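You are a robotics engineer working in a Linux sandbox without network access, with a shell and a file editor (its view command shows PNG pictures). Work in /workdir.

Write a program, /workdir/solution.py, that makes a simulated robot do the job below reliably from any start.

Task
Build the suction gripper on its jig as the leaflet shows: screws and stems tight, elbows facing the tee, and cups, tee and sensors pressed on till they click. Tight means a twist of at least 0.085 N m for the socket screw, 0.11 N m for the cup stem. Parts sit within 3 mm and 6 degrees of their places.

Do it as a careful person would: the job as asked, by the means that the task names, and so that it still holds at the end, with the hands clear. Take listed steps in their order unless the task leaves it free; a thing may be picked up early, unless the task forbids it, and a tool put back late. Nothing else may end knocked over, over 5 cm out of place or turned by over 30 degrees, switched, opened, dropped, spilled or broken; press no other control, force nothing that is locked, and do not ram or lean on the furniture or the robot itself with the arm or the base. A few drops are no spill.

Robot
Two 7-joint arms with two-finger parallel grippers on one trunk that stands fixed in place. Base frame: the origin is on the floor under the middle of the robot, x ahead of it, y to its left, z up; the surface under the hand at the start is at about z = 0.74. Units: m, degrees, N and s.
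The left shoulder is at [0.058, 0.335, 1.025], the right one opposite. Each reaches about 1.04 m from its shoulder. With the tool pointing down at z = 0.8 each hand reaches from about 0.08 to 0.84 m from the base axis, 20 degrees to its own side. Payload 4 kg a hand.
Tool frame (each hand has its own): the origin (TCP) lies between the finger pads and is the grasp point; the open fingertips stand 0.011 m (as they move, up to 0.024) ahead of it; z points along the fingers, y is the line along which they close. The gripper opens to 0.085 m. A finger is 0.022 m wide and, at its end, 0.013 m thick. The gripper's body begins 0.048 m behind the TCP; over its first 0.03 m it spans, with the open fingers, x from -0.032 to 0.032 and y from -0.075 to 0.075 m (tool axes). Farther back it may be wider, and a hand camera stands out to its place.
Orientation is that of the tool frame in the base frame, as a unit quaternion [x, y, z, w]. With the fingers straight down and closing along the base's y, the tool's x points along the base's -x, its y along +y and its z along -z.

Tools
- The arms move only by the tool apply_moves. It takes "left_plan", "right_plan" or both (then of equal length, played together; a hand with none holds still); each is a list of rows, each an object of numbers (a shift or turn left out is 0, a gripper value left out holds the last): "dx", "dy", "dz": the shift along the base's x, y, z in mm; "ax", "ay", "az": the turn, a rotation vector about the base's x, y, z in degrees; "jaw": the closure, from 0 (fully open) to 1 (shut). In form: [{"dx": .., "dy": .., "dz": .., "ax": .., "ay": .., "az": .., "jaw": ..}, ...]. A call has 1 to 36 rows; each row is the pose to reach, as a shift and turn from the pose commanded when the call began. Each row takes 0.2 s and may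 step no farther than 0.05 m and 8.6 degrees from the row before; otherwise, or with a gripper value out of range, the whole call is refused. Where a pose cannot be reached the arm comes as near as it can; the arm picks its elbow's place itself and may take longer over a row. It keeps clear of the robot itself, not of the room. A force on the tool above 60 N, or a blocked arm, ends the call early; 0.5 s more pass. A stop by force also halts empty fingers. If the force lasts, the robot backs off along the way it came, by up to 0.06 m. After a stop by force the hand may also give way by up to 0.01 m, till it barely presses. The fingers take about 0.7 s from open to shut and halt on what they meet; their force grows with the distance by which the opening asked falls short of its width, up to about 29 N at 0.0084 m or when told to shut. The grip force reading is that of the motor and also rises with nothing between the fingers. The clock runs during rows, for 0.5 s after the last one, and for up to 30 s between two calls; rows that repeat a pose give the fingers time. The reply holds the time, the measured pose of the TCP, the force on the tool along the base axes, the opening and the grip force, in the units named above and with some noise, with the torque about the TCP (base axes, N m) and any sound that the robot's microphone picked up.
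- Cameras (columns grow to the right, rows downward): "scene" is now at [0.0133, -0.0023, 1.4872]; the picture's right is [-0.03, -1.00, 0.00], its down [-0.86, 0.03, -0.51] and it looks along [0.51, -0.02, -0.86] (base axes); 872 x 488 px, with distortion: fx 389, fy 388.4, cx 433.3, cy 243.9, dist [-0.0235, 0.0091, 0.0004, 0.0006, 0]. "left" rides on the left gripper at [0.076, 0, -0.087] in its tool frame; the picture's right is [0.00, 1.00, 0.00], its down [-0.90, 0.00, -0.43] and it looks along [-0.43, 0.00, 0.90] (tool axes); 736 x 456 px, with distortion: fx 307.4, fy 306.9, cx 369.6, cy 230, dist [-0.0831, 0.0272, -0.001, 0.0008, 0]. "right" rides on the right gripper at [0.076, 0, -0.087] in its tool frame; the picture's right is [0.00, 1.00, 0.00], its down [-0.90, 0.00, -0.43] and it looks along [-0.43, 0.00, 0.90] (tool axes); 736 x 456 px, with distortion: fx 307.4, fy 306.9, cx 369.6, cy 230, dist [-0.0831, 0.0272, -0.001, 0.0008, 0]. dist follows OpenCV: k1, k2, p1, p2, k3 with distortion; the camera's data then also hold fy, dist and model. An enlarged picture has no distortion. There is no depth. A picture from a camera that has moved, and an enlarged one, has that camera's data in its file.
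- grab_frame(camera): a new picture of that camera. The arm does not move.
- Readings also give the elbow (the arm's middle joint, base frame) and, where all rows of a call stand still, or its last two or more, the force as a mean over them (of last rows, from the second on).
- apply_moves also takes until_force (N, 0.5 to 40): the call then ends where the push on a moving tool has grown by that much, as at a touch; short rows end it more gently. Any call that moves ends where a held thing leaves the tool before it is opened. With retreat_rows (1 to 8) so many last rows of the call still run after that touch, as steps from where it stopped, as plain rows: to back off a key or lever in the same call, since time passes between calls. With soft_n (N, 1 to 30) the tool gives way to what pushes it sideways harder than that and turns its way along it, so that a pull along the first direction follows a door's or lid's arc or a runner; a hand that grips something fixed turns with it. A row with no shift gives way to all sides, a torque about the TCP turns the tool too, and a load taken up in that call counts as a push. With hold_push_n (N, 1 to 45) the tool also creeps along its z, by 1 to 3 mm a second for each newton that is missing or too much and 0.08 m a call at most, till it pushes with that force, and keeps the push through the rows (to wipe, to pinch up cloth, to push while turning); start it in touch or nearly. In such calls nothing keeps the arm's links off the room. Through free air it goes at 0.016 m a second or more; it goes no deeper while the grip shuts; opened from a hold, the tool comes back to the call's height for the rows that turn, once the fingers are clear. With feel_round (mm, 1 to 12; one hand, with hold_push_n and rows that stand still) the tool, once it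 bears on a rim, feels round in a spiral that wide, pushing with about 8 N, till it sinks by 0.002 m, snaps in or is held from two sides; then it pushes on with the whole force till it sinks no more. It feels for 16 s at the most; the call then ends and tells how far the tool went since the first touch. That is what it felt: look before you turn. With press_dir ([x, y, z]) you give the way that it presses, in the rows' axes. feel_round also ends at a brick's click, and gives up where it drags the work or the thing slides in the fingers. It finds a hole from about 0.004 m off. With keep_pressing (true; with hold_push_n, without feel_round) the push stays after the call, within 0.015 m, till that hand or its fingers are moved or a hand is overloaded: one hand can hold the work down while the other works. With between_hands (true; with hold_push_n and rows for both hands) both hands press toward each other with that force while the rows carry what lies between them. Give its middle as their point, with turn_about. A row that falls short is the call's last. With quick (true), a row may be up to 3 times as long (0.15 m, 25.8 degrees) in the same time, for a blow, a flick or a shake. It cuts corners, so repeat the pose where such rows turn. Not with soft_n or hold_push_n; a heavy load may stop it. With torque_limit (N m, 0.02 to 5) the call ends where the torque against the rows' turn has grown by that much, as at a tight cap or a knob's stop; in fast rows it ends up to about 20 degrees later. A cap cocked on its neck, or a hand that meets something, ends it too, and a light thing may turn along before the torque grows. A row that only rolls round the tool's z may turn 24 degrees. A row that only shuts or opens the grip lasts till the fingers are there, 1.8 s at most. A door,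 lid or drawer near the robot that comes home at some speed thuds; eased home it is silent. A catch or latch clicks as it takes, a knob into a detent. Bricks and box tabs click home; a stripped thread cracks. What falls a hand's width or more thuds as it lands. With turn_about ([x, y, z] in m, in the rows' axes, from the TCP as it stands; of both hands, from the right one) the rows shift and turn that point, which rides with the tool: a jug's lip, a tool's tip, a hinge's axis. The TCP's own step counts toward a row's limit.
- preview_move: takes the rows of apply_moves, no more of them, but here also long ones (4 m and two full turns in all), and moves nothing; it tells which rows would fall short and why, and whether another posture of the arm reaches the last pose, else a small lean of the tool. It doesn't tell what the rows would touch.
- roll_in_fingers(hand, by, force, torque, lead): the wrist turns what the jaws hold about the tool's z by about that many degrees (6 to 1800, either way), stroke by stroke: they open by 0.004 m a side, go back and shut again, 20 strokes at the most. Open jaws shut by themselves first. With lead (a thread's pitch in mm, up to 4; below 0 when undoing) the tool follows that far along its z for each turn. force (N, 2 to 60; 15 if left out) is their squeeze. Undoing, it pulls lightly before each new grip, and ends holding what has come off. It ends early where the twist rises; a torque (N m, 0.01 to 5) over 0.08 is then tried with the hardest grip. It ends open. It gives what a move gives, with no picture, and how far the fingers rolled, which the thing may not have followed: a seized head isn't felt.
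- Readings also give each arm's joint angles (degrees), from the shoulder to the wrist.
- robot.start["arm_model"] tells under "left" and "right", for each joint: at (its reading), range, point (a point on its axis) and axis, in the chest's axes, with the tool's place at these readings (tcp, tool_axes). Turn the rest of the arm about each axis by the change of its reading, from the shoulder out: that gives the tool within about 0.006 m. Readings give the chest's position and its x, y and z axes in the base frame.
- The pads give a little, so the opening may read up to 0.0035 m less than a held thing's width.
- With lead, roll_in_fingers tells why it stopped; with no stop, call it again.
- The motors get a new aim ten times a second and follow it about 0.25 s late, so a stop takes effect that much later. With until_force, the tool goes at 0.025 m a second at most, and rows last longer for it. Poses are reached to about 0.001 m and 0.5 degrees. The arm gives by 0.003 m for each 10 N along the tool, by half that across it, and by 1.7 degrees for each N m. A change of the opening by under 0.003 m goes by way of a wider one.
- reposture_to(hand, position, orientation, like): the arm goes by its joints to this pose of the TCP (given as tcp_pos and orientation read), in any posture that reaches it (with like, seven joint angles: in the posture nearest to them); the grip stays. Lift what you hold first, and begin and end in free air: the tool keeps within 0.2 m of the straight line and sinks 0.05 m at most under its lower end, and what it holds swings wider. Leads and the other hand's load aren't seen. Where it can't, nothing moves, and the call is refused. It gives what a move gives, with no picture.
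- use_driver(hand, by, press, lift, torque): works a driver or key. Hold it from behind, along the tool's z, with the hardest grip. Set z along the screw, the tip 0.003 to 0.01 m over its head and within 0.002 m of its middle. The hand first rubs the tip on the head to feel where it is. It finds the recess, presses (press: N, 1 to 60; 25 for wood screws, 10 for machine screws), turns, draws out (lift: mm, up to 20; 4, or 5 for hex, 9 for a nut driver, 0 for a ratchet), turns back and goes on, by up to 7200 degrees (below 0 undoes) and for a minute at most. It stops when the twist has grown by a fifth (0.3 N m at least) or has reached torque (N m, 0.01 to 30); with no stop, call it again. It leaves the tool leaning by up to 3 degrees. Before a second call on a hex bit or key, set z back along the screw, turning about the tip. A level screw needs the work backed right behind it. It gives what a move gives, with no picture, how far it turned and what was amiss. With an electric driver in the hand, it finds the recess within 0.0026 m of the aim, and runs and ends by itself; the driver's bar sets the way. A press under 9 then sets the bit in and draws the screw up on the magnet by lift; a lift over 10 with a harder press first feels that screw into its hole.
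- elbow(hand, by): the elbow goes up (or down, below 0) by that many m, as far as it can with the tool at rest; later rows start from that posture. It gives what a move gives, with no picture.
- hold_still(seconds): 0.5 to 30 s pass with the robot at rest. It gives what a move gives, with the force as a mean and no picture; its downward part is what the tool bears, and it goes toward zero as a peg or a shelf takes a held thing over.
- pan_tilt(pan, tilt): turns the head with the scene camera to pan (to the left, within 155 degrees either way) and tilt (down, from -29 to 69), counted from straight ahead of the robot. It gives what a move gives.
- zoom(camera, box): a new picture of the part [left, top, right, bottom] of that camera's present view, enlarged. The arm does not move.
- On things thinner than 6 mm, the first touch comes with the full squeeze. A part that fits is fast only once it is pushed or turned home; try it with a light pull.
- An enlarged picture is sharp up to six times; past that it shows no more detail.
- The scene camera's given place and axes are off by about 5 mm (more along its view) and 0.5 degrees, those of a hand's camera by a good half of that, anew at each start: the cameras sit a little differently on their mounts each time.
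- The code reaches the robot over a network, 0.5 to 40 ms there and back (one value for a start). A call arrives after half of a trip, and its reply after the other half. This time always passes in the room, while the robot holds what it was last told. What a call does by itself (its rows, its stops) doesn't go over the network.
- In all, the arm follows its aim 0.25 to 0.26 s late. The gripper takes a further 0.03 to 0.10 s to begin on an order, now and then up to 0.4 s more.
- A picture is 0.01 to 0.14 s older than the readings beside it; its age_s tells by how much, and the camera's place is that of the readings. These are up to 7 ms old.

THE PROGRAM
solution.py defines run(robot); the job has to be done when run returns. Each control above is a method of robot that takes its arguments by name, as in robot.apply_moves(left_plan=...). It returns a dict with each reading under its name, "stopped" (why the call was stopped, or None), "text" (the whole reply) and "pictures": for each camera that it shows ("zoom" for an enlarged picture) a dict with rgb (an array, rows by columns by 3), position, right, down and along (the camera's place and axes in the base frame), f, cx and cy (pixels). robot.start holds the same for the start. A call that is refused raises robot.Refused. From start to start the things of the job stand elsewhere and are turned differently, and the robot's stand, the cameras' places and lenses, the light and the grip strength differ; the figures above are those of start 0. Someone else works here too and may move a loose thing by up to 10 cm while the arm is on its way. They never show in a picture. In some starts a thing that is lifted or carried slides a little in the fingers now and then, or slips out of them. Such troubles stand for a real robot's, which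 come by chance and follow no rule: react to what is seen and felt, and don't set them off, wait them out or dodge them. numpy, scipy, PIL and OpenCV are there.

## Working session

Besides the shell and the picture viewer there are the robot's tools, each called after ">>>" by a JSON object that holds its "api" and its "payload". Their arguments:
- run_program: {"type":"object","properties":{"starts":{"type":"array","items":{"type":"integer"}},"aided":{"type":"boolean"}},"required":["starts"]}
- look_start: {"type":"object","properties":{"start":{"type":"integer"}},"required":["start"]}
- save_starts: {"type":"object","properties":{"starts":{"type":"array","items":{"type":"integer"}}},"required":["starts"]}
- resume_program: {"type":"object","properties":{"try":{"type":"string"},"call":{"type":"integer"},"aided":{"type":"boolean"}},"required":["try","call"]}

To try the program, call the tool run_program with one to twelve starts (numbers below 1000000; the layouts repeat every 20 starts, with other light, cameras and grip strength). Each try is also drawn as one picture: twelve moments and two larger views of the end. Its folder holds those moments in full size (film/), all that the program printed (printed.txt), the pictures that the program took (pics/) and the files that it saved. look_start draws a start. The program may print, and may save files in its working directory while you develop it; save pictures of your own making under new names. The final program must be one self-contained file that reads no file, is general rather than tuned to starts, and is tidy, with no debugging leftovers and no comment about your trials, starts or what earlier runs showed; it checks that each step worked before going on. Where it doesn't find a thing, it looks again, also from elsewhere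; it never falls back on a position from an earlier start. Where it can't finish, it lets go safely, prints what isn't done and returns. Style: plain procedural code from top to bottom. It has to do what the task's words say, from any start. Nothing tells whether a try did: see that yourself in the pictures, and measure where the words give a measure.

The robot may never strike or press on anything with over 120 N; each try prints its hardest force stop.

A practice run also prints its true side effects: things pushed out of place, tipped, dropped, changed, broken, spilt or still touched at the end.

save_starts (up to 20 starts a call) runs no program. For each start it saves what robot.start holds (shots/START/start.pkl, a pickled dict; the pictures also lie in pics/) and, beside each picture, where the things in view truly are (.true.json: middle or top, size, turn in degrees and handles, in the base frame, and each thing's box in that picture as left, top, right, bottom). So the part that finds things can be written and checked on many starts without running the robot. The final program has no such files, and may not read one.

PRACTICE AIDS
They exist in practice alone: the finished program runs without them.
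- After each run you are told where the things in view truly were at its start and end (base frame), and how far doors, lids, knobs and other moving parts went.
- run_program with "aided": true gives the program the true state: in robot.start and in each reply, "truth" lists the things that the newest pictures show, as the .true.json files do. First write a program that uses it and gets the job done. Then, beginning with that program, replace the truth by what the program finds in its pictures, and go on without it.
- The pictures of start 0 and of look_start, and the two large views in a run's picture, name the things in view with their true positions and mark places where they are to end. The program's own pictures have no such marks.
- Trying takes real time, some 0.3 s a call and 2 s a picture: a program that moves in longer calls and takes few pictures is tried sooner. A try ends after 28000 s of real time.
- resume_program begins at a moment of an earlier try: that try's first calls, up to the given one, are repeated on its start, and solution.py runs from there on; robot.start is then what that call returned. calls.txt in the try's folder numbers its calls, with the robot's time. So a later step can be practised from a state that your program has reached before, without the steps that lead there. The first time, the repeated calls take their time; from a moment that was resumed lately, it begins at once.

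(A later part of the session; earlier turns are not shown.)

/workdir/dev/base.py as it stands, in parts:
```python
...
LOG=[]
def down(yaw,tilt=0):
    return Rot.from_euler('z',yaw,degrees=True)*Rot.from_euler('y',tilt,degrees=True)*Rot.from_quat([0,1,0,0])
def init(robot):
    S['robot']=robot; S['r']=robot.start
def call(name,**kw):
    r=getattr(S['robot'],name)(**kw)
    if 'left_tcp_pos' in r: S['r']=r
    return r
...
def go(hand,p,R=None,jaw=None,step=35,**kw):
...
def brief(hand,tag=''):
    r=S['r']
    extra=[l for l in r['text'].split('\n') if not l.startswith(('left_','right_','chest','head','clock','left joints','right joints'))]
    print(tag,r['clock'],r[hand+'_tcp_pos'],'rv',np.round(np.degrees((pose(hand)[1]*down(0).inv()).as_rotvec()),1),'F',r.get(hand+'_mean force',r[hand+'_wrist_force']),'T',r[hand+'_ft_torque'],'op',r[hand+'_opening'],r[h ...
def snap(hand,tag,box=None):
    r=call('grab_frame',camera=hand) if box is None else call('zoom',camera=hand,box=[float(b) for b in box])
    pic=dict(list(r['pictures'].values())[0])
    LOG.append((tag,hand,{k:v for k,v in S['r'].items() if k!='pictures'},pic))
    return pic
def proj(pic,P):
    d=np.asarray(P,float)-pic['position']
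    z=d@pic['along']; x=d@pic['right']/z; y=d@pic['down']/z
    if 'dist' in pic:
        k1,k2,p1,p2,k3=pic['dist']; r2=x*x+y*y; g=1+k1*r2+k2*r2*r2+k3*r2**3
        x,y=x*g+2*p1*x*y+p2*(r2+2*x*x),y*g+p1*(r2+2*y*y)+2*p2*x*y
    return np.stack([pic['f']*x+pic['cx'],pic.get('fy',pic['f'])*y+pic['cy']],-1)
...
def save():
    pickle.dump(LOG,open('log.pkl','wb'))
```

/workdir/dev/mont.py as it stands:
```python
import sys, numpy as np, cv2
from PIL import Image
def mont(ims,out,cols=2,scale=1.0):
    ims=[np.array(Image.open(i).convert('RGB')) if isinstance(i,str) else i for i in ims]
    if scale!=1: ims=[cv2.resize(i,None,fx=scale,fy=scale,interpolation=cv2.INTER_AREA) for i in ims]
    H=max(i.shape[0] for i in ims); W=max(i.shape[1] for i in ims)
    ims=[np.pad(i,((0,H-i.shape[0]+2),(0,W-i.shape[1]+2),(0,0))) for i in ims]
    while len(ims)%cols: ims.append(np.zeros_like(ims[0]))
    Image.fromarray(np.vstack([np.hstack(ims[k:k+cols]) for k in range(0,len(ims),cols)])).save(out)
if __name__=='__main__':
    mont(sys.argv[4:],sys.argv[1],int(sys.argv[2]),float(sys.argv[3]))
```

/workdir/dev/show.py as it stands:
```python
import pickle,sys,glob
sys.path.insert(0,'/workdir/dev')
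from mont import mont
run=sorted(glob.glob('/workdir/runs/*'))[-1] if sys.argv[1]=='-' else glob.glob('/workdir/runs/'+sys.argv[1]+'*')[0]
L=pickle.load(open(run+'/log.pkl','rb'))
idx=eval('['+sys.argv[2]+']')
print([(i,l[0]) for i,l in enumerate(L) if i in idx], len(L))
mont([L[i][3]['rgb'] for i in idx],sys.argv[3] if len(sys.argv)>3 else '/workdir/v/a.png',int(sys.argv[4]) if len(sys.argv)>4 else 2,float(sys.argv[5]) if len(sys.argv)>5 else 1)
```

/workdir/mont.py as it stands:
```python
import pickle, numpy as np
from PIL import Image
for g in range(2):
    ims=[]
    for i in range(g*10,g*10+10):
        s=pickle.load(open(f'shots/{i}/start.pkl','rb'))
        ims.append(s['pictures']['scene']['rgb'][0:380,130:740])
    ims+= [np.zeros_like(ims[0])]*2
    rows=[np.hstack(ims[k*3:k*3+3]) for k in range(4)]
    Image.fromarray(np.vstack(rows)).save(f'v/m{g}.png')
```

View /workdir/v/a.png

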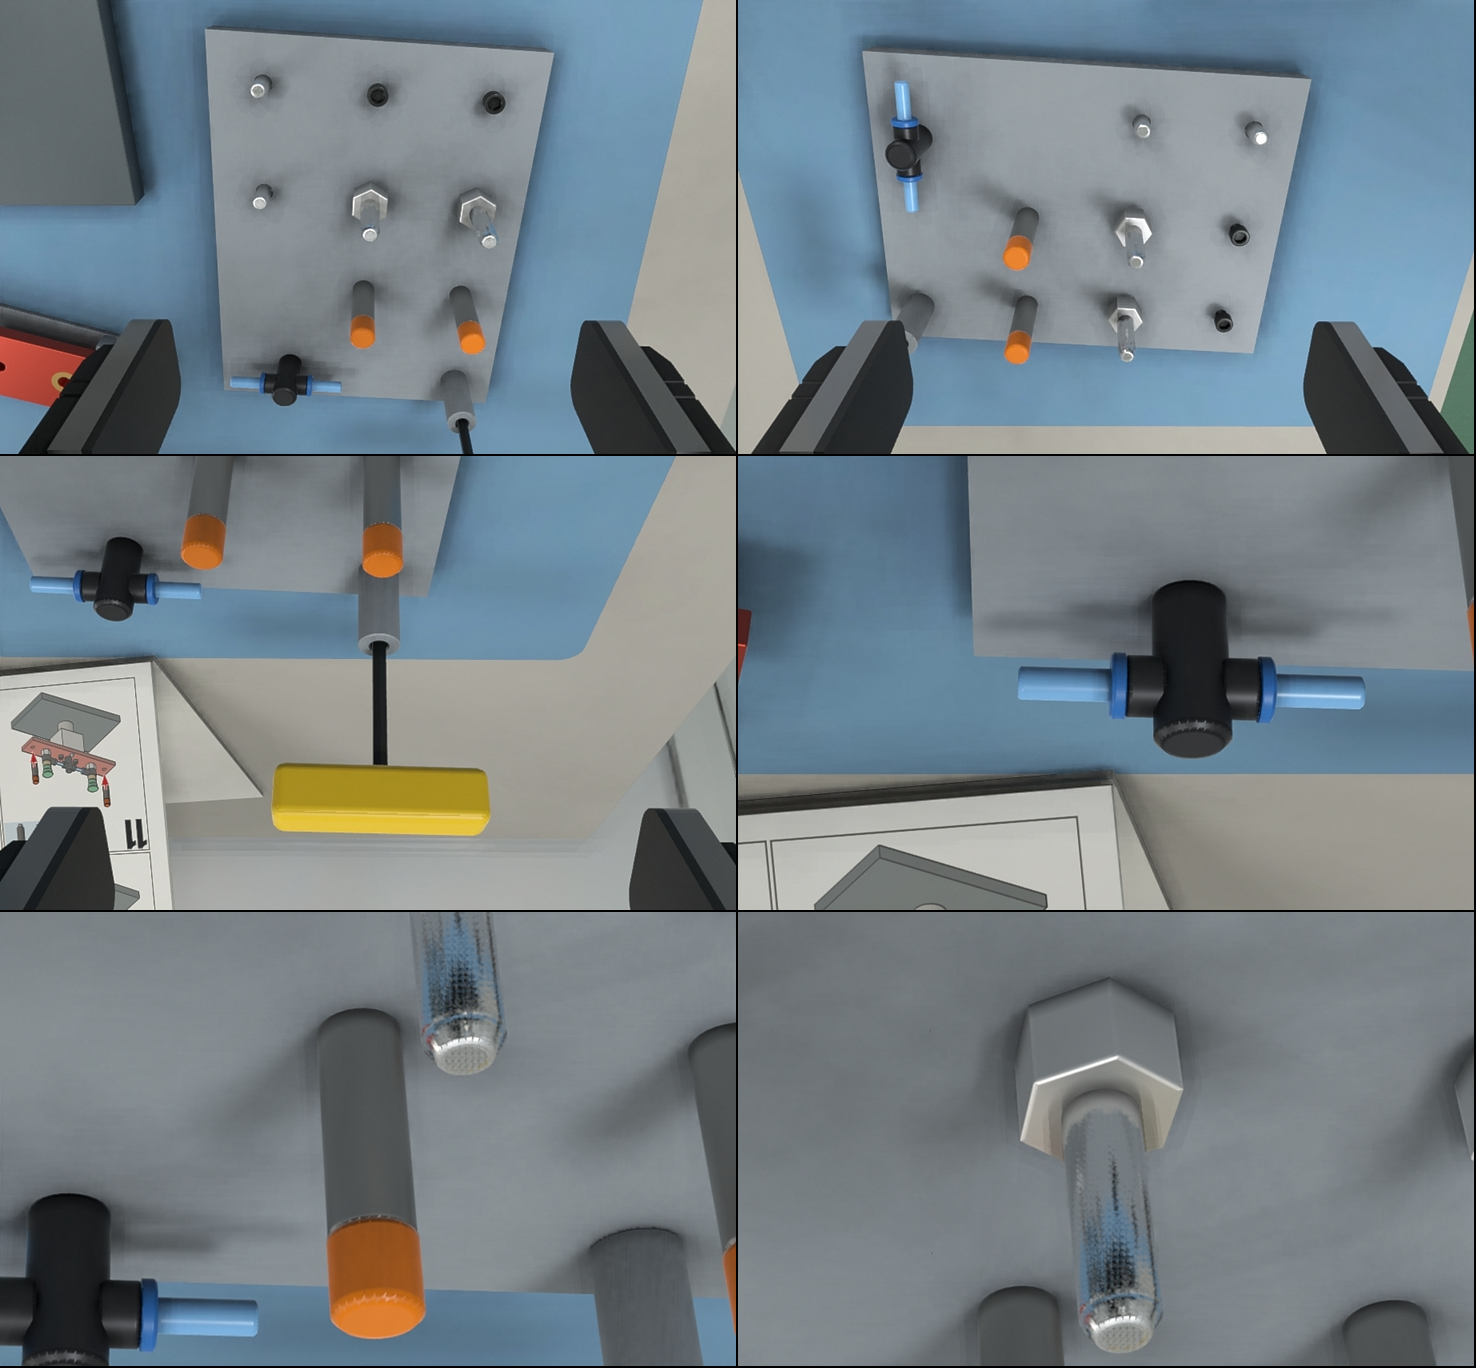

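View /workdir/v/b.png

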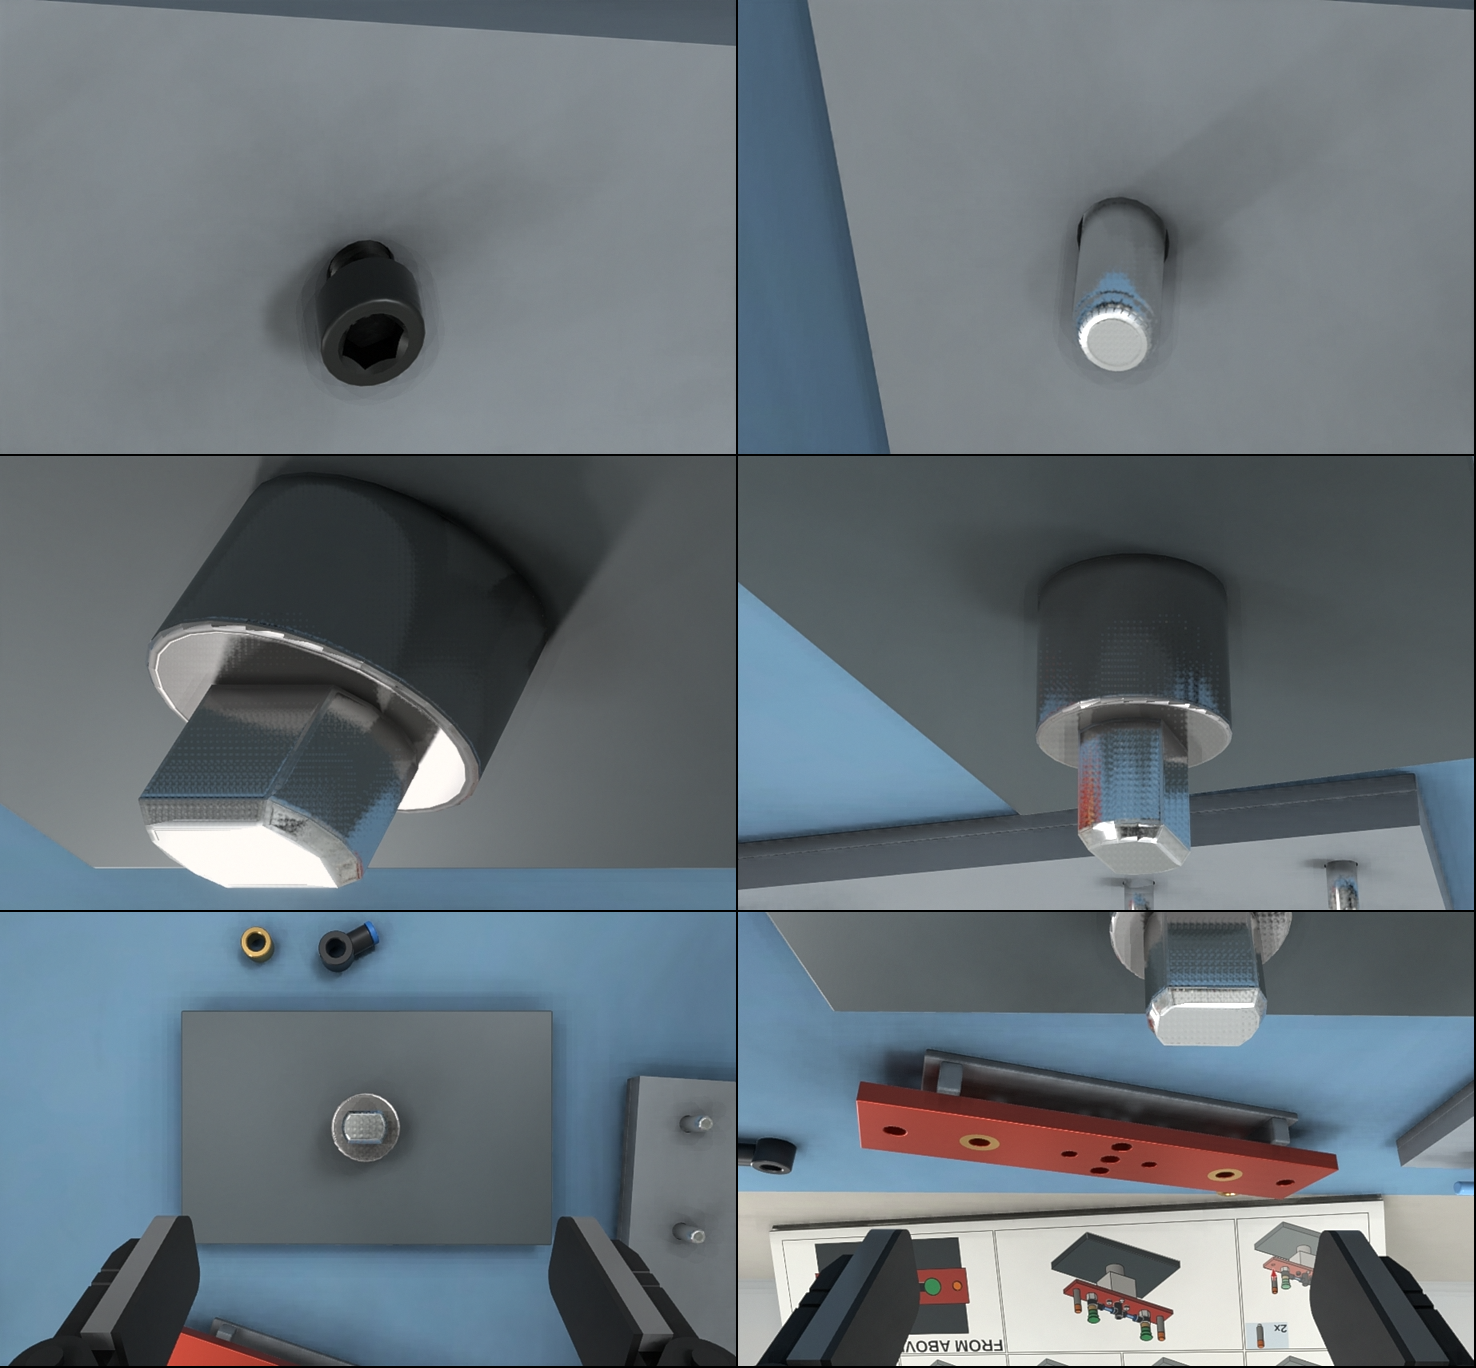

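View /workdir/v/c.png

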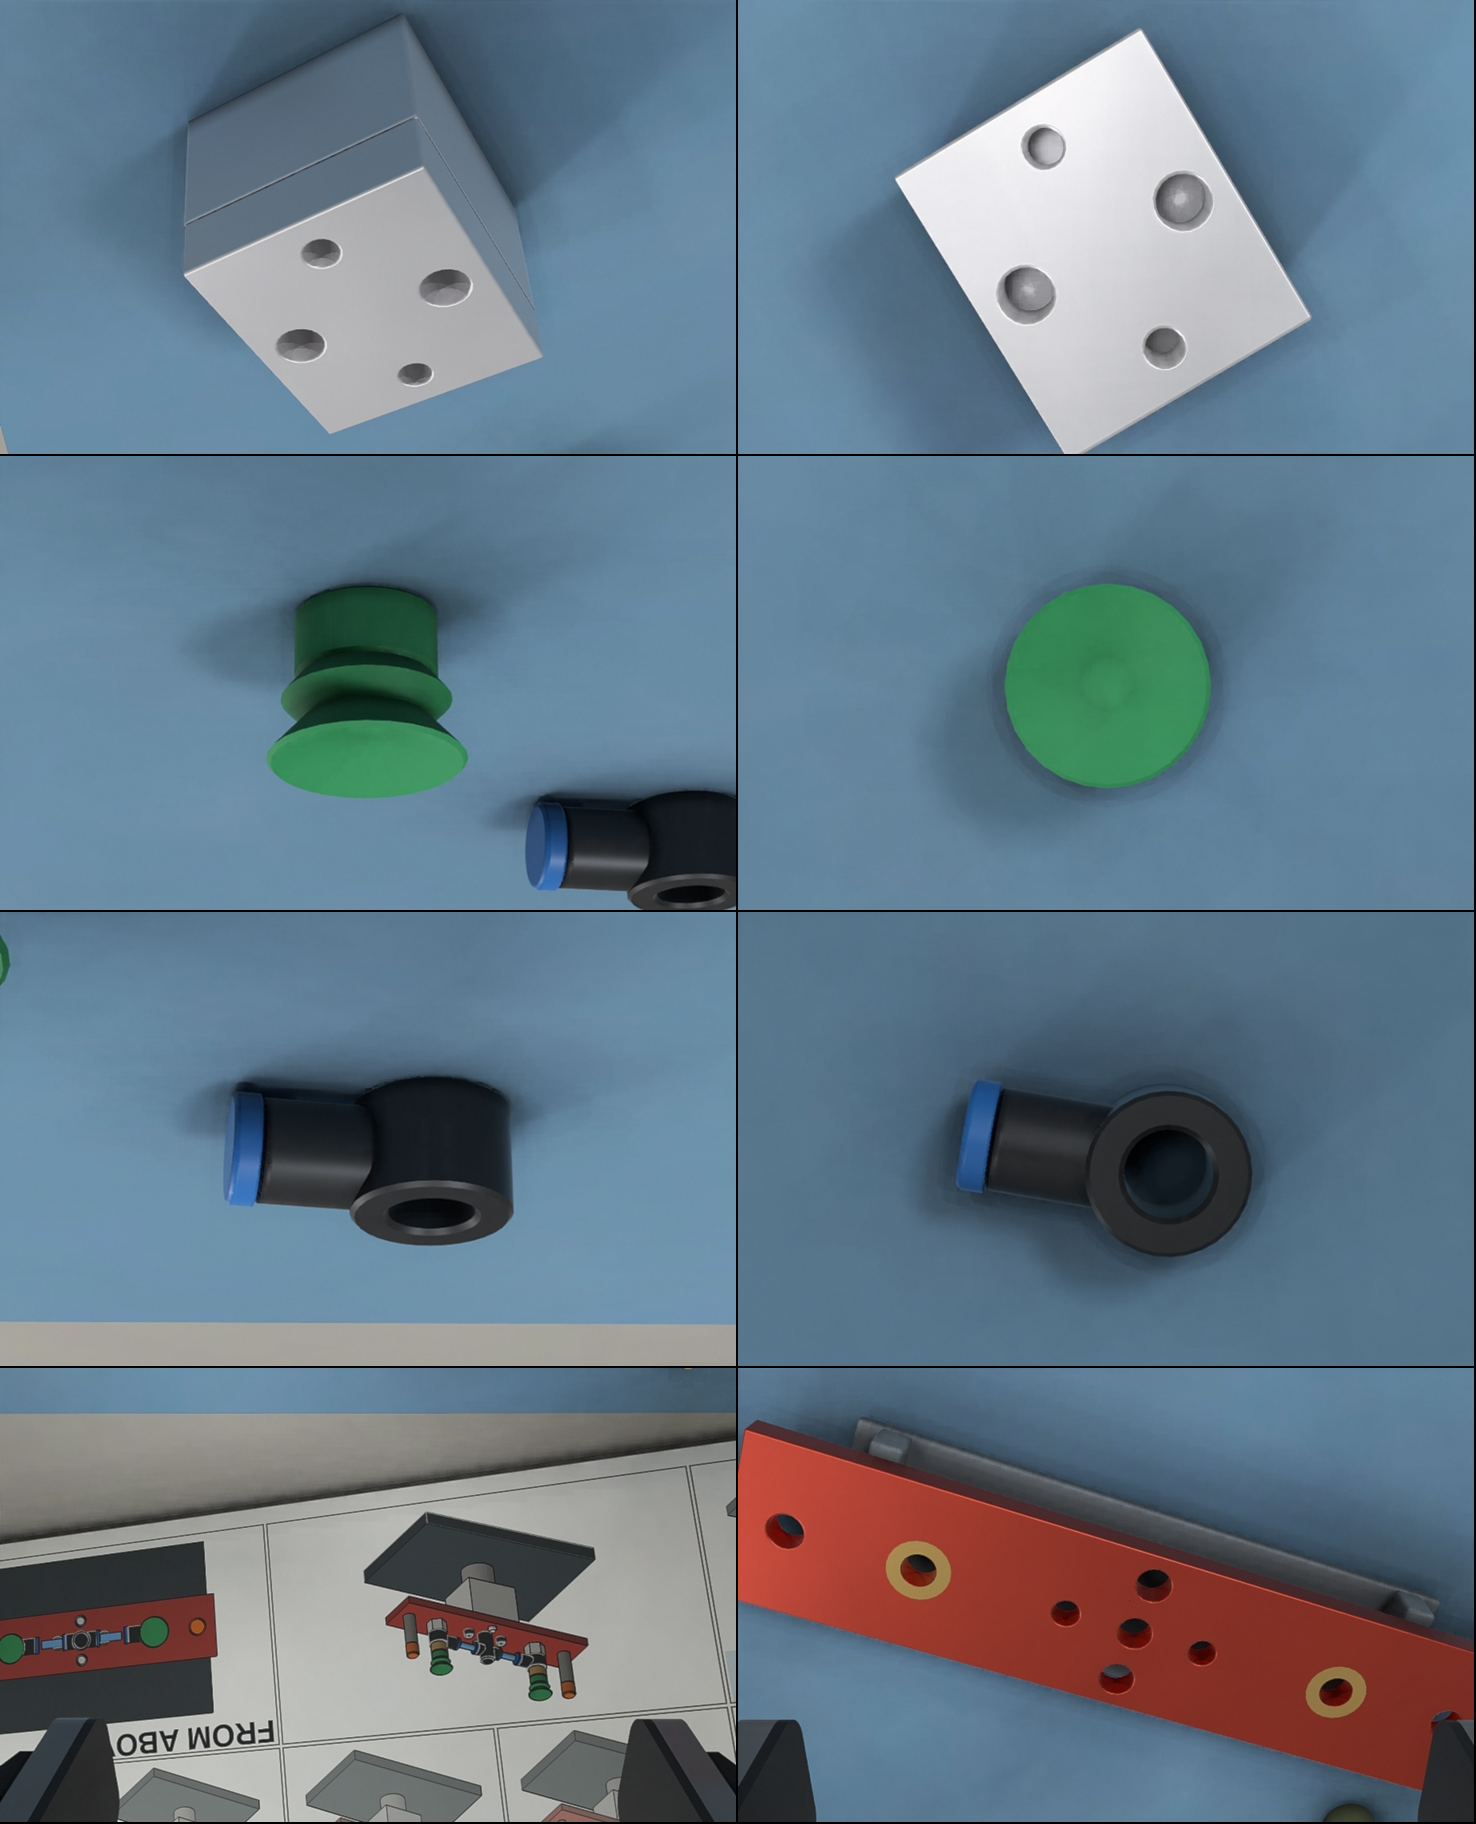

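```bash
cd /workdir
cat > dev/fit.py <<'EOF'
import numpy as np, cv2
from scipy.optimize import least_squares
from scipy.spatial.transform import Rotation as Rot
from scipy.ndimage import gaussian_filter1d
from base import proj
def circle(x,y,z,r,n=24,a0=0,a1=360):
    a=np.radians(np.linspace(a0,a1,n,endpoint=False))
    return np.c_[x+r*np.cos(a),y+r*np.sin(a),np.full(n,z),-np.sin(a),np.cos(a),np.zeros(n)]
def line(a,b,n=20):
    a=np.array(a,float);b=np.array(b,float); t=(np.arange(n)+0.5)/n
    return np.c_[a+np.outer(t,b-a),np.tile((b-a)/np.linalg.norm(b-a),(n,1))]
def rect(lx,ly,z,n=20,x=0,y=0):
    c=[(x+lx/2,y-ly/2,z),(x+lx/2,y+ly/2,z),(x-lx/2,y+ly/2,z),(x-lx/2,y-ly/2,z)]
    return np.vstack([line(c[i],c[(i+1)%4],n) for i in range(4)])
def place(M,x,y,z,yaw):
    R=Rot.from_euler('z',yaw,degrees=True).as_matrix()
    return np.c_[M[:,:3]@R.T/1000+np.array([x,y,z])/1000,M[:,3:]@R.T]
def find(pic,W,reach):
    uv=proj(pic,W[:,:3]); t=proj(pic,W[:,:3]+W[:,3:]*1e-4)-uv; t/=np.linalg.norm(t,axis=1,keepdims=True); n=np.c_[t[:,1],-t[:,0]]
    s=np.arange(-reach-2,reach+2.01,0.5)
    if 'f32' not in pic: pic['f32']=cv2.GaussianBlur(pic['rgb'].astype(np.float32),(0,0),0.8)
    pr=0
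    for o in (-1.5,0,1.5):
        q=(uv[:,None]+s[None,:,None]*n[:,None]+o*t[:,None]).astype(np.float32)
        pr=pr+cv2.remap(pic['f32'],q[...,0],q[...,1],cv2.INTER_LINEAR,borderMode=cv2.BORDER_REPLICATE)/3
    g=np.linalg.norm(gaussian_filter1d(pr,1.2,axis=1,order=1,mode='nearest'),axis=2)*2
    k=np.argmax(g[:,4:-4],1)+4; i=np.arange(len(k))
    a,b,c=g[i,k-1],g[i,k],g[i,k+1]
    off=s[k]+0.25*(a-c)/np.minimum(a-2*b+c,-1e-6)
    H,Wd=pic['rgb'].shape[:2]
    ok=(b>3)&(b>=a)&(b>=c)&(uv[:,0]>3)&(uv[:,0]<Wd-4)&(uv[:,1]>3)&(uv[:,1]<H-4)
    return uv+off[:,None]*n,n,ok
def fit(pics,model,x0,reaches=(25,12,6,3,2),prior=None):
    """model(x,i)->world pts"""
    x=np.array(x0,float)
    for reach in reaches:
        F=[find(p,model(x,i),reach) for i,p in enumerate(pics)]
        def res(x):
            r=[((proj(p,model(x,i)[:,:3])-q)*n).sum(1)[ok] for i,(p,(q,n,ok)) in enumerate(zip(pics,F))]
            if prior is not None: r.append((x-x0)*prior)
            return np.concatenate(r)
        s=least_squares(res,x,loss='cauchy',f_scale=max(reach/5,0.4)); x=s.x
    return x,float(np.median(np.abs(s.fun))),float((np.abs(s.fun)<1).sum()/sum(len(f[2]) for f in F))
def draw(pic,W,col=(255,0,255),im=None):
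    im=pic['rgb'].copy() if im is None else im
    for u,v in proj(pic,W[:,:3]):
        if abs(u)<5000 and abs(v)<5000: cv2.circle(im,(int(round(u*16)),int(round(v*16))),20,col,-1,cv2.LINE_AA,4)
    return im
EOF
cat > dev/an4.py <<'EOF'
import pickle,sys; sys.path.insert(0,'dev')
from fit import *; from mont import mont
np.set_printoptions(suppress=True,precision=2,linewidth=170)
L=pickle.load(open('runs/005_start0/log.pkl','rb'))
L4=pickle.load(open('runs/004_start0/log.pkl','rb'))
def bar(d):
    ds,rs,dd,rd,rc,dst,ro,ri,dse,rse,w=d
    return np.vstack([circle(s*ds,0,0,rs) for s in(-1,1)]+[circle(0,s*dd,0,rd) for s in(-1,1)]+[circle(0,0,0,rc)]+[circle(s*dst,0,0,ro,40) for s in(-1,1)]+[circle(s*dst,0,0,ri) for s in(-1,1)]+[circle(s*dse,0,0,rse) for s in(-1,1)]+[rect(200,w,0)])
d0=np.array([17,3.6,14,4.4,4.3,55,8,4.2,85,4.3,44])
def rings(): return np.vstack([circle(s*55,0,0,8,40) for s in(-1,1)])
for i in (1,9,17,19,33):
    pic=L4[i][3]
    x,m,q=fit([pic],lambda x,i:place(rings(),*x),[561,36,764,-108],reaches=(30,30,15,8))
    x,m,q=fit([pic],lambda x,i:place(bar(d0),*x),x,reaches=(6,4))
    x,m,q=fit([pic],lambda x,i:place(bar(np.r_[x[4:9],55,x[10:]]),*x[:4]),np.r_[x,d0],reaches=(4,3,2))
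    print(x,round(m,2),round(q,2))
x=[561,36,764,-108]; cmd=np.zeros(3); ref=None
D=([1,0,0],[1,0,0],[1,0,0],[-1,0,0],[-1,0,0],[0,1,0],[0,1,0],[0,-1,0],[0,-1,0],[0,0,-10],[0,0,-10],[0,0,10],[0,0,10],[0.3,0,0],[0,0.3,0],[0,0,0],[0,0,0])
for d,(tag,h,r,pic) in zip(D,L[19:]):
    cmd+=d
    x,m,q=fit([pic],lambda x,i:place(rings(),*x),x,reaches=(30,30,15,8))
    x,m,q=fit([pic],lambda x,i:place(bar(d0),*x),x,reaches=(6,4,2))
    true=pic['position']*1000-x[:3]
    A=np.array([true,np.array(r[h+'_tcp_pos'])*1000,pic['position']*1000])-cmd
    if ref is None: ref=A
    print(d,'true-cmd',(A-ref)[0],'tcp-cmd',(A-ref)[1],'cam-cmd',(A-ref)[2],round(x[3],2))
EOF
python3 dev/an4.py
```

```text
[  566.66    36.12   734.43  -110.47    16.14     3.03    12.22     4.48     4.55 25857.68     8.08     4.5     84.69     3.13    46.02] 0.65 0.1
[ 5.71e+02  3.56e+01  7.25e+02 -1.11e+02  1.66e+01  4.05e+00  1.45e+01  4.62e+00  4.79e+00 -1.88e+08  8.23e+00  4.61e+00  8.50e+01  4.30e+00  4.46e+01] 0.37 0.14
[ 567.48   36.23  744.94 -108.43   19.17    3.7    14.96    4.73    4.61   18.66    8.53    4.44   74.5    14.07   46.65] 0.23 0.43
[   567.72     31.03    728.77   -108.45     13.32      1.8   28791.39  -9842.75      5.93 -10887.1       8.74      4.8      87.66      2.62     48.89] 0.11 0.34
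[ 566.98   36.32  749.54 -108.4    19.4     3.76   15.04    4.72    4.61  143.01    8.68    4.13   85.      4.3    46.89] 0.28 0.42
[1, 0, 0] true-cmd [0. 0. 0.] tcp-cmd [0. 0. 0.] cam-cmd [0. 0. 0.] -106.82
[1, 0, 0] true-cmd [-2.8   0.04 -2.54] tcp-cmd [ 0.5  0.6 -0.3] cam-cmd [-1.7  1.   0.1] -109.79
[1, 0, 0] true-cmd [ 2.13 -2.69 -3.82] tcp-cmd [0.8 0.6 0.3] cam-cmd [-0.7  2.   0. ] -104.89
[-1, 0, 0] true-cmd [ 2.71 -3.23 -5.29] tcp-cmd [0.5 0.4 0.7] cam-cmd [-1.6  0.7 -1. ] -104.17
[-1, 0, 0] true-cmd [ 15.89  -9.53 -24.04] tcp-cmd [ 1.6  0.3 -1.2] cam-cmd [-0.8 -0.1 -0.5] -100.58
[0, 1, 0] true-cmd [ 16.1   -9.82 -24.59] tcp-cmd [ 0.6  0.8 -0.6] cam-cmd [-1.1  1.5 -0.6] -100.7
[0, 1, 0] true-cmd [ 13.55  -8.69 -23.53] tcp-cmd [-1.3 -0.7 -0.1] cam-cmd [-2.4  1.4 -0.2] -99.73
[0, -1, 0] true-cmd [-6.03  3.57 26.43] tcp-cmd [-1.1  0.9  0.1] cam-cmd [-1.8  0.8 -0.4] -97.49
[0, -1, 0] true-cmd [-16.12   8.29  53.59] tcp-cmd [-1.1  0.5 -0.2] cam-cmd [-1.6  0.1 -0.1] -96.05
[0, 0, -10] true-cmd [-52.93  31.54 127.11] tcp-cmd [-1.7  1.6  0. ] cam-cmd [-1.5  1.   0.9] -92.93
[0, 0, -10] true-cmd [-58.65  35.47 129.91] tcp-cmd [-1.4  0.3 -0.1] cam-cmd [-1.8  0.4 -1. ] -89.78
[0, 0, 10] true-cmd [-60.3   34.14 137.11] tcp-cmd [-0.5  1.6 -0.5] cam-cmd [-2.   0.5 -0.5] -94.18
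[0, 0, 10] true-cmd [-59.59  34.29 145.35] tcp-cmd [-0.5  1.9 -0.8] cam-cmd [-1.9  1.  -1. ] -94.28
[0.3, 0, 0] true-cmd [-60.23  34.02 145.65] tcp-cmd [-0.7  1.8 -0.6] cam-cmd [-2.1  1.  -0.8] -94.28
[0, 0.3, 0] true-cmd [-60.34  33.72 145.63] tcp-cmd [-0.8  1.5 -0.7] cam-cmd [-2.2  0.7 -0.9] -94.33
[0, 0, 0] true-cmd [-60.13  33.64 145.22] tcp-cmd [-0.8  1.5 -0.7] cam-cmd [-2.2  0.7 -0.9] -94.3
[0, 0, 0] true-cmd [-60.18  33.68 145.31] tcp-cmd [-0.8  1.5 -0.7] cam-cmd [-2.2  0.7 -0.9] -94.28
```

```bash
cd /workdir; cat dev/base.py > solution.py; cat >> solution.py <<'EOF'
def run(robot):
    init(robot)
    for hand,y in (('left',0.12),('right',-0.2)):
        go(hand,[0.36,y,0.90],down(0))
        for jaw in (0,0.5,0.9,1,0):
            call('apply_moves',**{hand+'_plan':[dict(jaw=jaw)]*3})
            brief(hand,jaw)
            snap(hand,'f',[190,220,550,443] if jaw<0.8 else [308,248,431,324])
            if jaw==0 and len(LOG)%7==1:
                snap(hand,'f',[165,265,333,369]); snap(hand,'f',[425,265,593,369])
        go(hand,[0.36,y*2,1.0],down(0))
    save()
EOF
```

```text
(no output)
```

>>> {"api": "run_program", "payload": {"starts": [0]}}

```text
start 0: the program ran to its end; ended at 23 s after 28 calls; force stops 0; side effects: none; picture: runs/006_start0/film.png
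truly, at the start (base frame, m): head block middle [0.432, -0.237, 0.76], turned -149.0 degrees; cross bar middle [0.561, 0.036, 0.76], turned -108.0 degrees; dowel pin middle [0.408, 0.215, 0.757], turned -93.0 degrees; banjo elbow middle [0.314, 0.04, 0.746], turned 118.0 degrees; brass spacer middle [0.313, -0.008, 0.745], turned -120.0 degrees; dowel pin middle [0.463, 0.211, 0.757], turned -93.0 degrees; banjo elbow middle [0.601, -0.137, 0.746], turned -100.0 degrees; brass spacer middle [0.642, 0.105, 0.745], turned 146.0 degrees; socket screw middle [0.414, 0.322, 0.755], turned -93.0 degrees; socket screw middle [0.411, 0.269, 0.755], turned -93.0 degrees; cup stem middle [0.469, 0.319, 0.772], turned -93.0 degrees; cup stem middle [0.466, 0.265, 0.772], turned -93.0 degrees; suction cup middle [0.538, -0.176, 0.749], turned -25.0 degrees; suction cup middle [0.344, -0.277, 0.749], turned 108.0 degrees; plate sensor middle [0.524, 0.316, 0.773], turned -93.0 degrees; plate sensor middle [0.521, 0.262, 0.773], turned -93.0 degrees
truly, at the end (base frame, m): head block middle [0.432, -0.237, 0.76], turned -149.0 degrees; cross bar middle [0.561, 0.036, 0.76], turned -108.0 degrees; dowel pin middle [0.408, 0.215, 0.757], turned -93.0 degrees; banjo elbow middle [0.314, 0.04, 0.746], turned 118.0 degrees; brass spacer middle [0.313, -0.008, 0.745], turned -120.0 degrees; dowel pin middle [0.463, 0.211, 0.757], turned -93.0 degrees; banjo elbow middle [0.601, -0.137, 0.746], turned -100.0 degrees; brass spacer middle [0.642, 0.105, 0.745], turned 146.0 degrees; socket screw middle [0.414, 0.322, 0.755], turned -93.0 degrees; socket screw middle [0.411, 0.269, 0.755], turned -93.0 degrees; cup stem middle [0.469, 0.319, 0.772], turned -93.0 degrees; cup stem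 middle [0.466, 0.265, 0.772], turned -93.0 degrees; suction cup middle [0.538, -0.176, 0.749], turned -25.0 degrees; suction cup middle [0.344, -0.277, 0.749], turned 108.0 degrees; plate sensor middle [0.524, 0.316, 0.773], turned -93.0 degrees; plate sensor middle [0.521, 0.262, 0.773], turned -93.0 degrees
0 3.3 [0.3618, 0.1204, 0.9007] rv [-0.1  0.   0. ] F [-0.05, -0.42, 0.17] T [-0.04, 0.0, 0.03] op 0.0853 0.1 
0.5 4.9 [0.3618, 0.1204, 0.9006] rv [-0.1  0.   0.1] F [-0.09, 0.03, -0.02] T [0.02, -0.01, -0.05] op 0.0431 0.1 
0.9 6.5 [0.3618, 0.1204, 0.9006] rv [-0.1  0.   0.1] F [-0.05, 0.05, 0.11] T [0.01, 0.01, -0.01] op 0.0081 0.0 
1 7.8 [0.3618, 0.1204, 0.9006] rv [-0.1  0.   0. ] F [0.02, -0.02, 0.03] T [-0.02, 0.0, 0.01] op 0.0 21.6 
0 9.8 [0.3618, 0.1205, 0.9006] rv [-0.1  0.   0.1] F [-0.11, -0.12, 0.11] T [0.01, 0.02, 0.0] op 0.0852 0.1 
0 14.2 [0.36, -0.202, 0.901] rv [-0.1  0.1  0.1] F [0.13, 0.33, 0.02] T [-0.03, -0.04, 0.0] op 0.0852 0.1 
0.5 15.8 [0.36, -0.202, 0.901] rv [-0.1  0.1  0.1] F [-0.03, 0.08, 0.11] T [0.0, -0.02, 0.04] op 0.0426 0.0 
0.9 17.3 [0.36, -0.2019, 0.901] rv [-0.1  0.1  0.1] F [-0.03, -0.18, 0.18] T [-0.03, 0.04, 0.04] op 0.0079 0.1 
1 18.5 [0.36, -0.202, 0.901] rv [-0.1  0.1  0.1] F [-0.13, 0.36, -0.12] T [0.02, 0.01, 0.0] op 0.0 23.8 
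0 20.5 [0.36, -0.2019, 0.901] rv [-0.1  0.   0.1] F [0.03, 0.23, -0.08] T [-0.01, -0.02, -0.02] op 0.0852 0.0
```

```bash
cd /workdir; python3 dev/show.py - '0,1,3,5' v/a.png
```

```text
[(0, 'f'), (1, 'f'), (3, 'f'), (5, 'f')] 14
```

View /workdir/v/a.png

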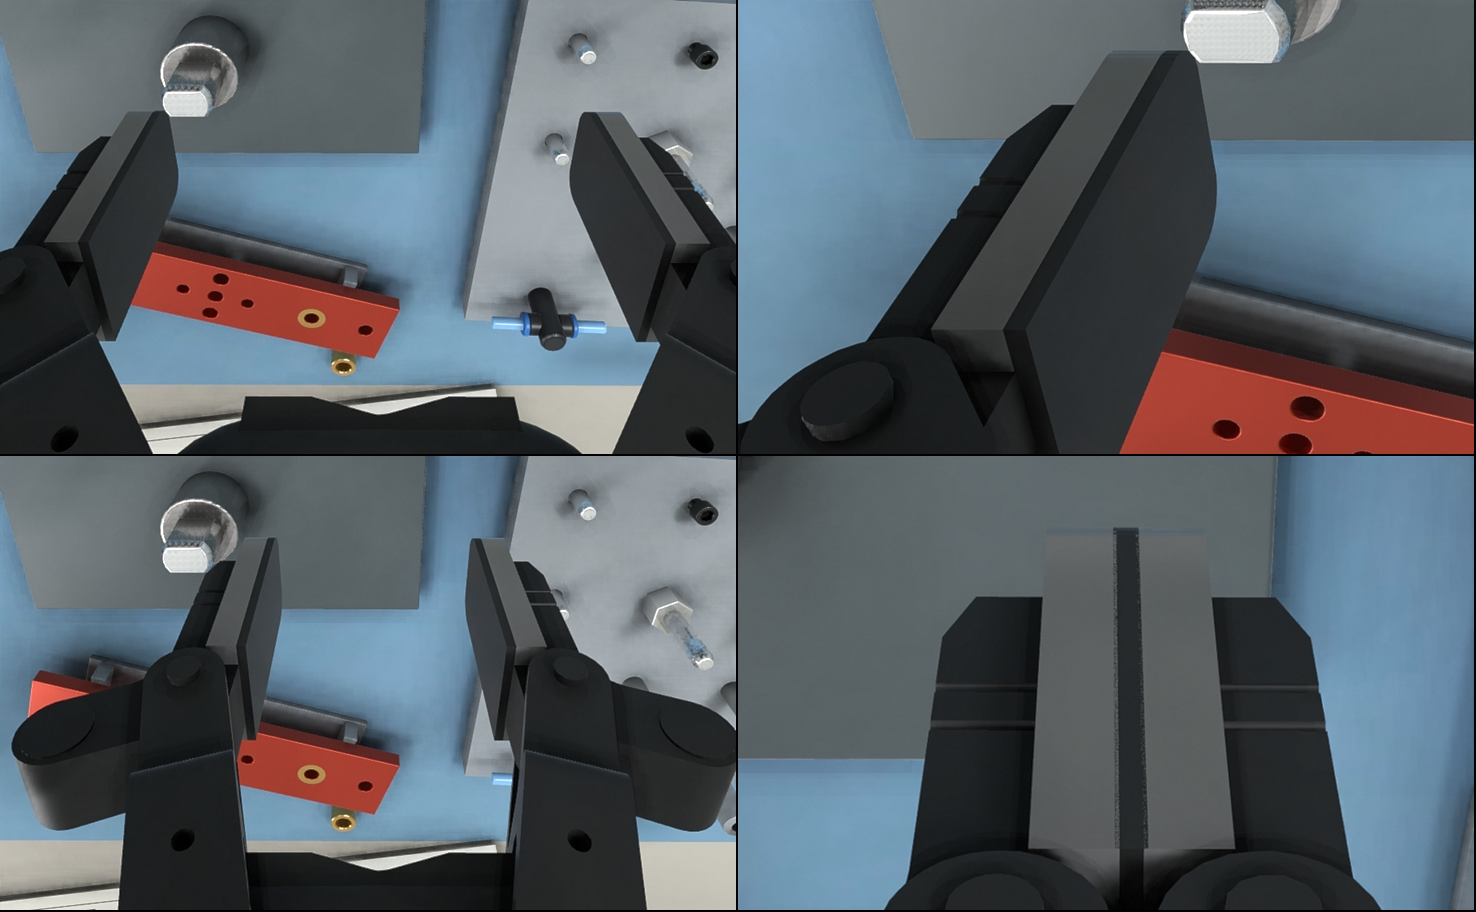

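```bash
cd /workdir; cat >> dev/fit.py <<'EOF'
C0=np.array([[0,1,0],[-0.9024,0,-0.4308],[-0.4308,0,0.9024]]).T
def toolpic(pic,e=np.zeros(6)):
    q=dict(pic); C=Rot.from_rotvec(np.radians(e[3:6])).as_matrix()@C0
    q.update(position=(np.array([76,0,-87])+e[:3])/1000,right=C[:,0],down=C[:,1],along=C[:,2]); return q
def tensor(pic,sig):
    key=('J',sig)
    if key not in pic:
        f=cv2.GaussianBlur(np.sqrt(pic['rgb'].astype(np.float32)+4),(0,0),1.0)
        gx=cv2.Sobel(f,cv2.CV_32F,1,0)/8; gy=cv2.Sobel(f,cv2.CV_32F,0,1)/8
        a=(gx*gx-gy*gy).sum(2); b=2*(gx*gy).sum(2); m=np.sqrt(np.hypot(a,b))+1e-6
        w=1/(m*(m+0.15))
        pic[key]=cv2.GaussianBlur(np.dstack([a*w,b*w]),(0,0),sig)
    return pic[key]
def score(pic,W,shifts,sig):
    uv=proj(pic,W[:,:3]); t=proj(pic,W[:,:3]+W[:,3:]*1e-4)-uv; a=2*np.arctan2(t[:,1],t[:,0])
    q=proj(pic,W[None,:,:3]+shifts[:,None]/1000).astype(np.float32)
    J=cv2.remap(tensor(pic,sig),q[...,0],q[...,1],cv2.INTER_LINEAR)
    return -(J[...,0]*np.cos(a)+J[...,1]*np.sin(a)).mean(1)
def grid(rx,ry,rz,st):
    ax=[np.arange(-r,r+1e-6,st) if r else [0] for r in (rx,ry,rz)]
    return np.stack(np.meshgrid(*ax),-1).reshape(-1,3).astype(float)
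EOF
cat > dev/an5.py <<'EOF'
import pickle,sys; sys.path.insert(0,'dev')
from fit import *; from mont import mont
np.set_printoptions(suppress=True,precision=2,linewidth=170)
L=pickle.load(open('runs/006_start0/log.pkl','rb'))
def fingers(w,d,dz=0):
    t1,t2,zb,zt,t0=d; out=[]
    for s in(-1,1):
        out+=[line((11,s*(w/2+t1),-25+dz),(11,s*(w/2+t1),4+dz),20),line((11,s*(w/2+t2),-25+dz),(11,s*(w/2+t2),4+dz),20),
              line((11,s*(w/2+2),zb+dz),(11,s*(w/2+7),zb+dz),10),line((-11,s*(w/2+t0),-20+dz),(-11,s*(w/2+t0),2+dz),15),
              line((-5,s*(w/2+t0),zt+dz),(5,s*(w/2+t0),zt+dz),10)]
    return np.vstack(out)
def inv(M,e):
    R=Rot.from_rotvec(np.radians(e[3:6])).inv().as_matrix(); c=np.array([76,0,-87.])
    return np.c_[((M[:,:3]-c-e[:3])@R.T+c)/1000,M[:,3:]@R.T]
d0=[1.2,7.5,-26.5,11,0]
ims=[]
for b in (0,7):
    pics=[toolpic(L[b+i][3]) for i in (0,1,2)]
    w=L[b][2][L[b][1]+'_opening']*1000
    G=grid(8,8,8,0.8); sc=score(pics[0],inv(fingers(w,d0),np.zeros(6)),-G,2.5); e=np.r_[G[sc.argmax()],0,0,0]; print(e,sc.max())
    x,m,q=fit(pics,lambda x,i:inv(fingers(w,d0),x),e,reaches=(8,6,4),prior=np.array([0,0,0,3,3,3])); print(x,m,q)
    x,m,q=fit(pics,lambda x,i:inv(fingers(w,np.r_[x[6:9],11,0]),x),np.r_[x,d0[:3]],reaches=(6,4,3,2),prior=np.array([0,0,0,3,3,3,0,0,0])); print(x,m,q)
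    ims.append(draw(pics[1],inv(fingers(w,np.r_[x[6:9],11,0]),x)))
    d=np.r_[x[6:9],11,0]; e=x[:6]
    for i,dz in ((3,10),(4,13),(5,13)):
        p=toolpic(L[b+i][3]); w2=L[b+i][2][L[b][1]+'_opening']*1000
        y,m,q=fit([p],lambda y,i:inv(fingers(y[0],d,y[1])+[0,y[2],0,0,0,0],e),[w2,dz,0],reaches=(8,6,4,3)); print('  ',w2,y,m,q)
    ims.append(draw(p,inv(fingers(y[0],d,y[1]),e)))
mont(ims[:2],'v/a.png')
EOF
python3 dev/an5.py
```

```text
[ 2.4 -0.8 -4.   0.   0.   0. ] 0.4459941099073181
[ 2.92 -0.82 -2.97  0.19 -0.72  0.03] 0.41454911394073635 0.3688888888888889
[  2.3   -1.55  -3.99  -0.01  -0.02  -0.18   1.53   6.56 -26.54] 0.0909532202883307 0.6577777777777778
   43.1 [43.16 11.23 -0.03] 0.07677652945584193 0.9266666666666666
   8.1 [ 8.29 13.43  0.02] 0.21810166773569656 0.8266666666666667
   0.0 [-0.71 13.07 -0.24] 0.3785758433433527 0.30666666666666664
[ 2.4 -0.8 -2.4  0.   0.   0. ] 0.5055095096706398
[ 2.51 -0.87 -1.6  -0.08 -0.7  -0.08] 0.41840253955836676 0.36
[  2.    -1.53  -2.52  -0.27  -0.07  -0.29   1.52   6.55 -26.52] 0.0992394780799856 0.6533333333333333
   42.6 [42.98 11.22 -0.04] 0.0613259611864101 0.96
   7.9 [ 7.92 13.38  0.01] 0.24175141911685566 0.8333333333333334
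   0.0 [-0.13 13.02 -0.53] 0.2239589477183552 0.32
```

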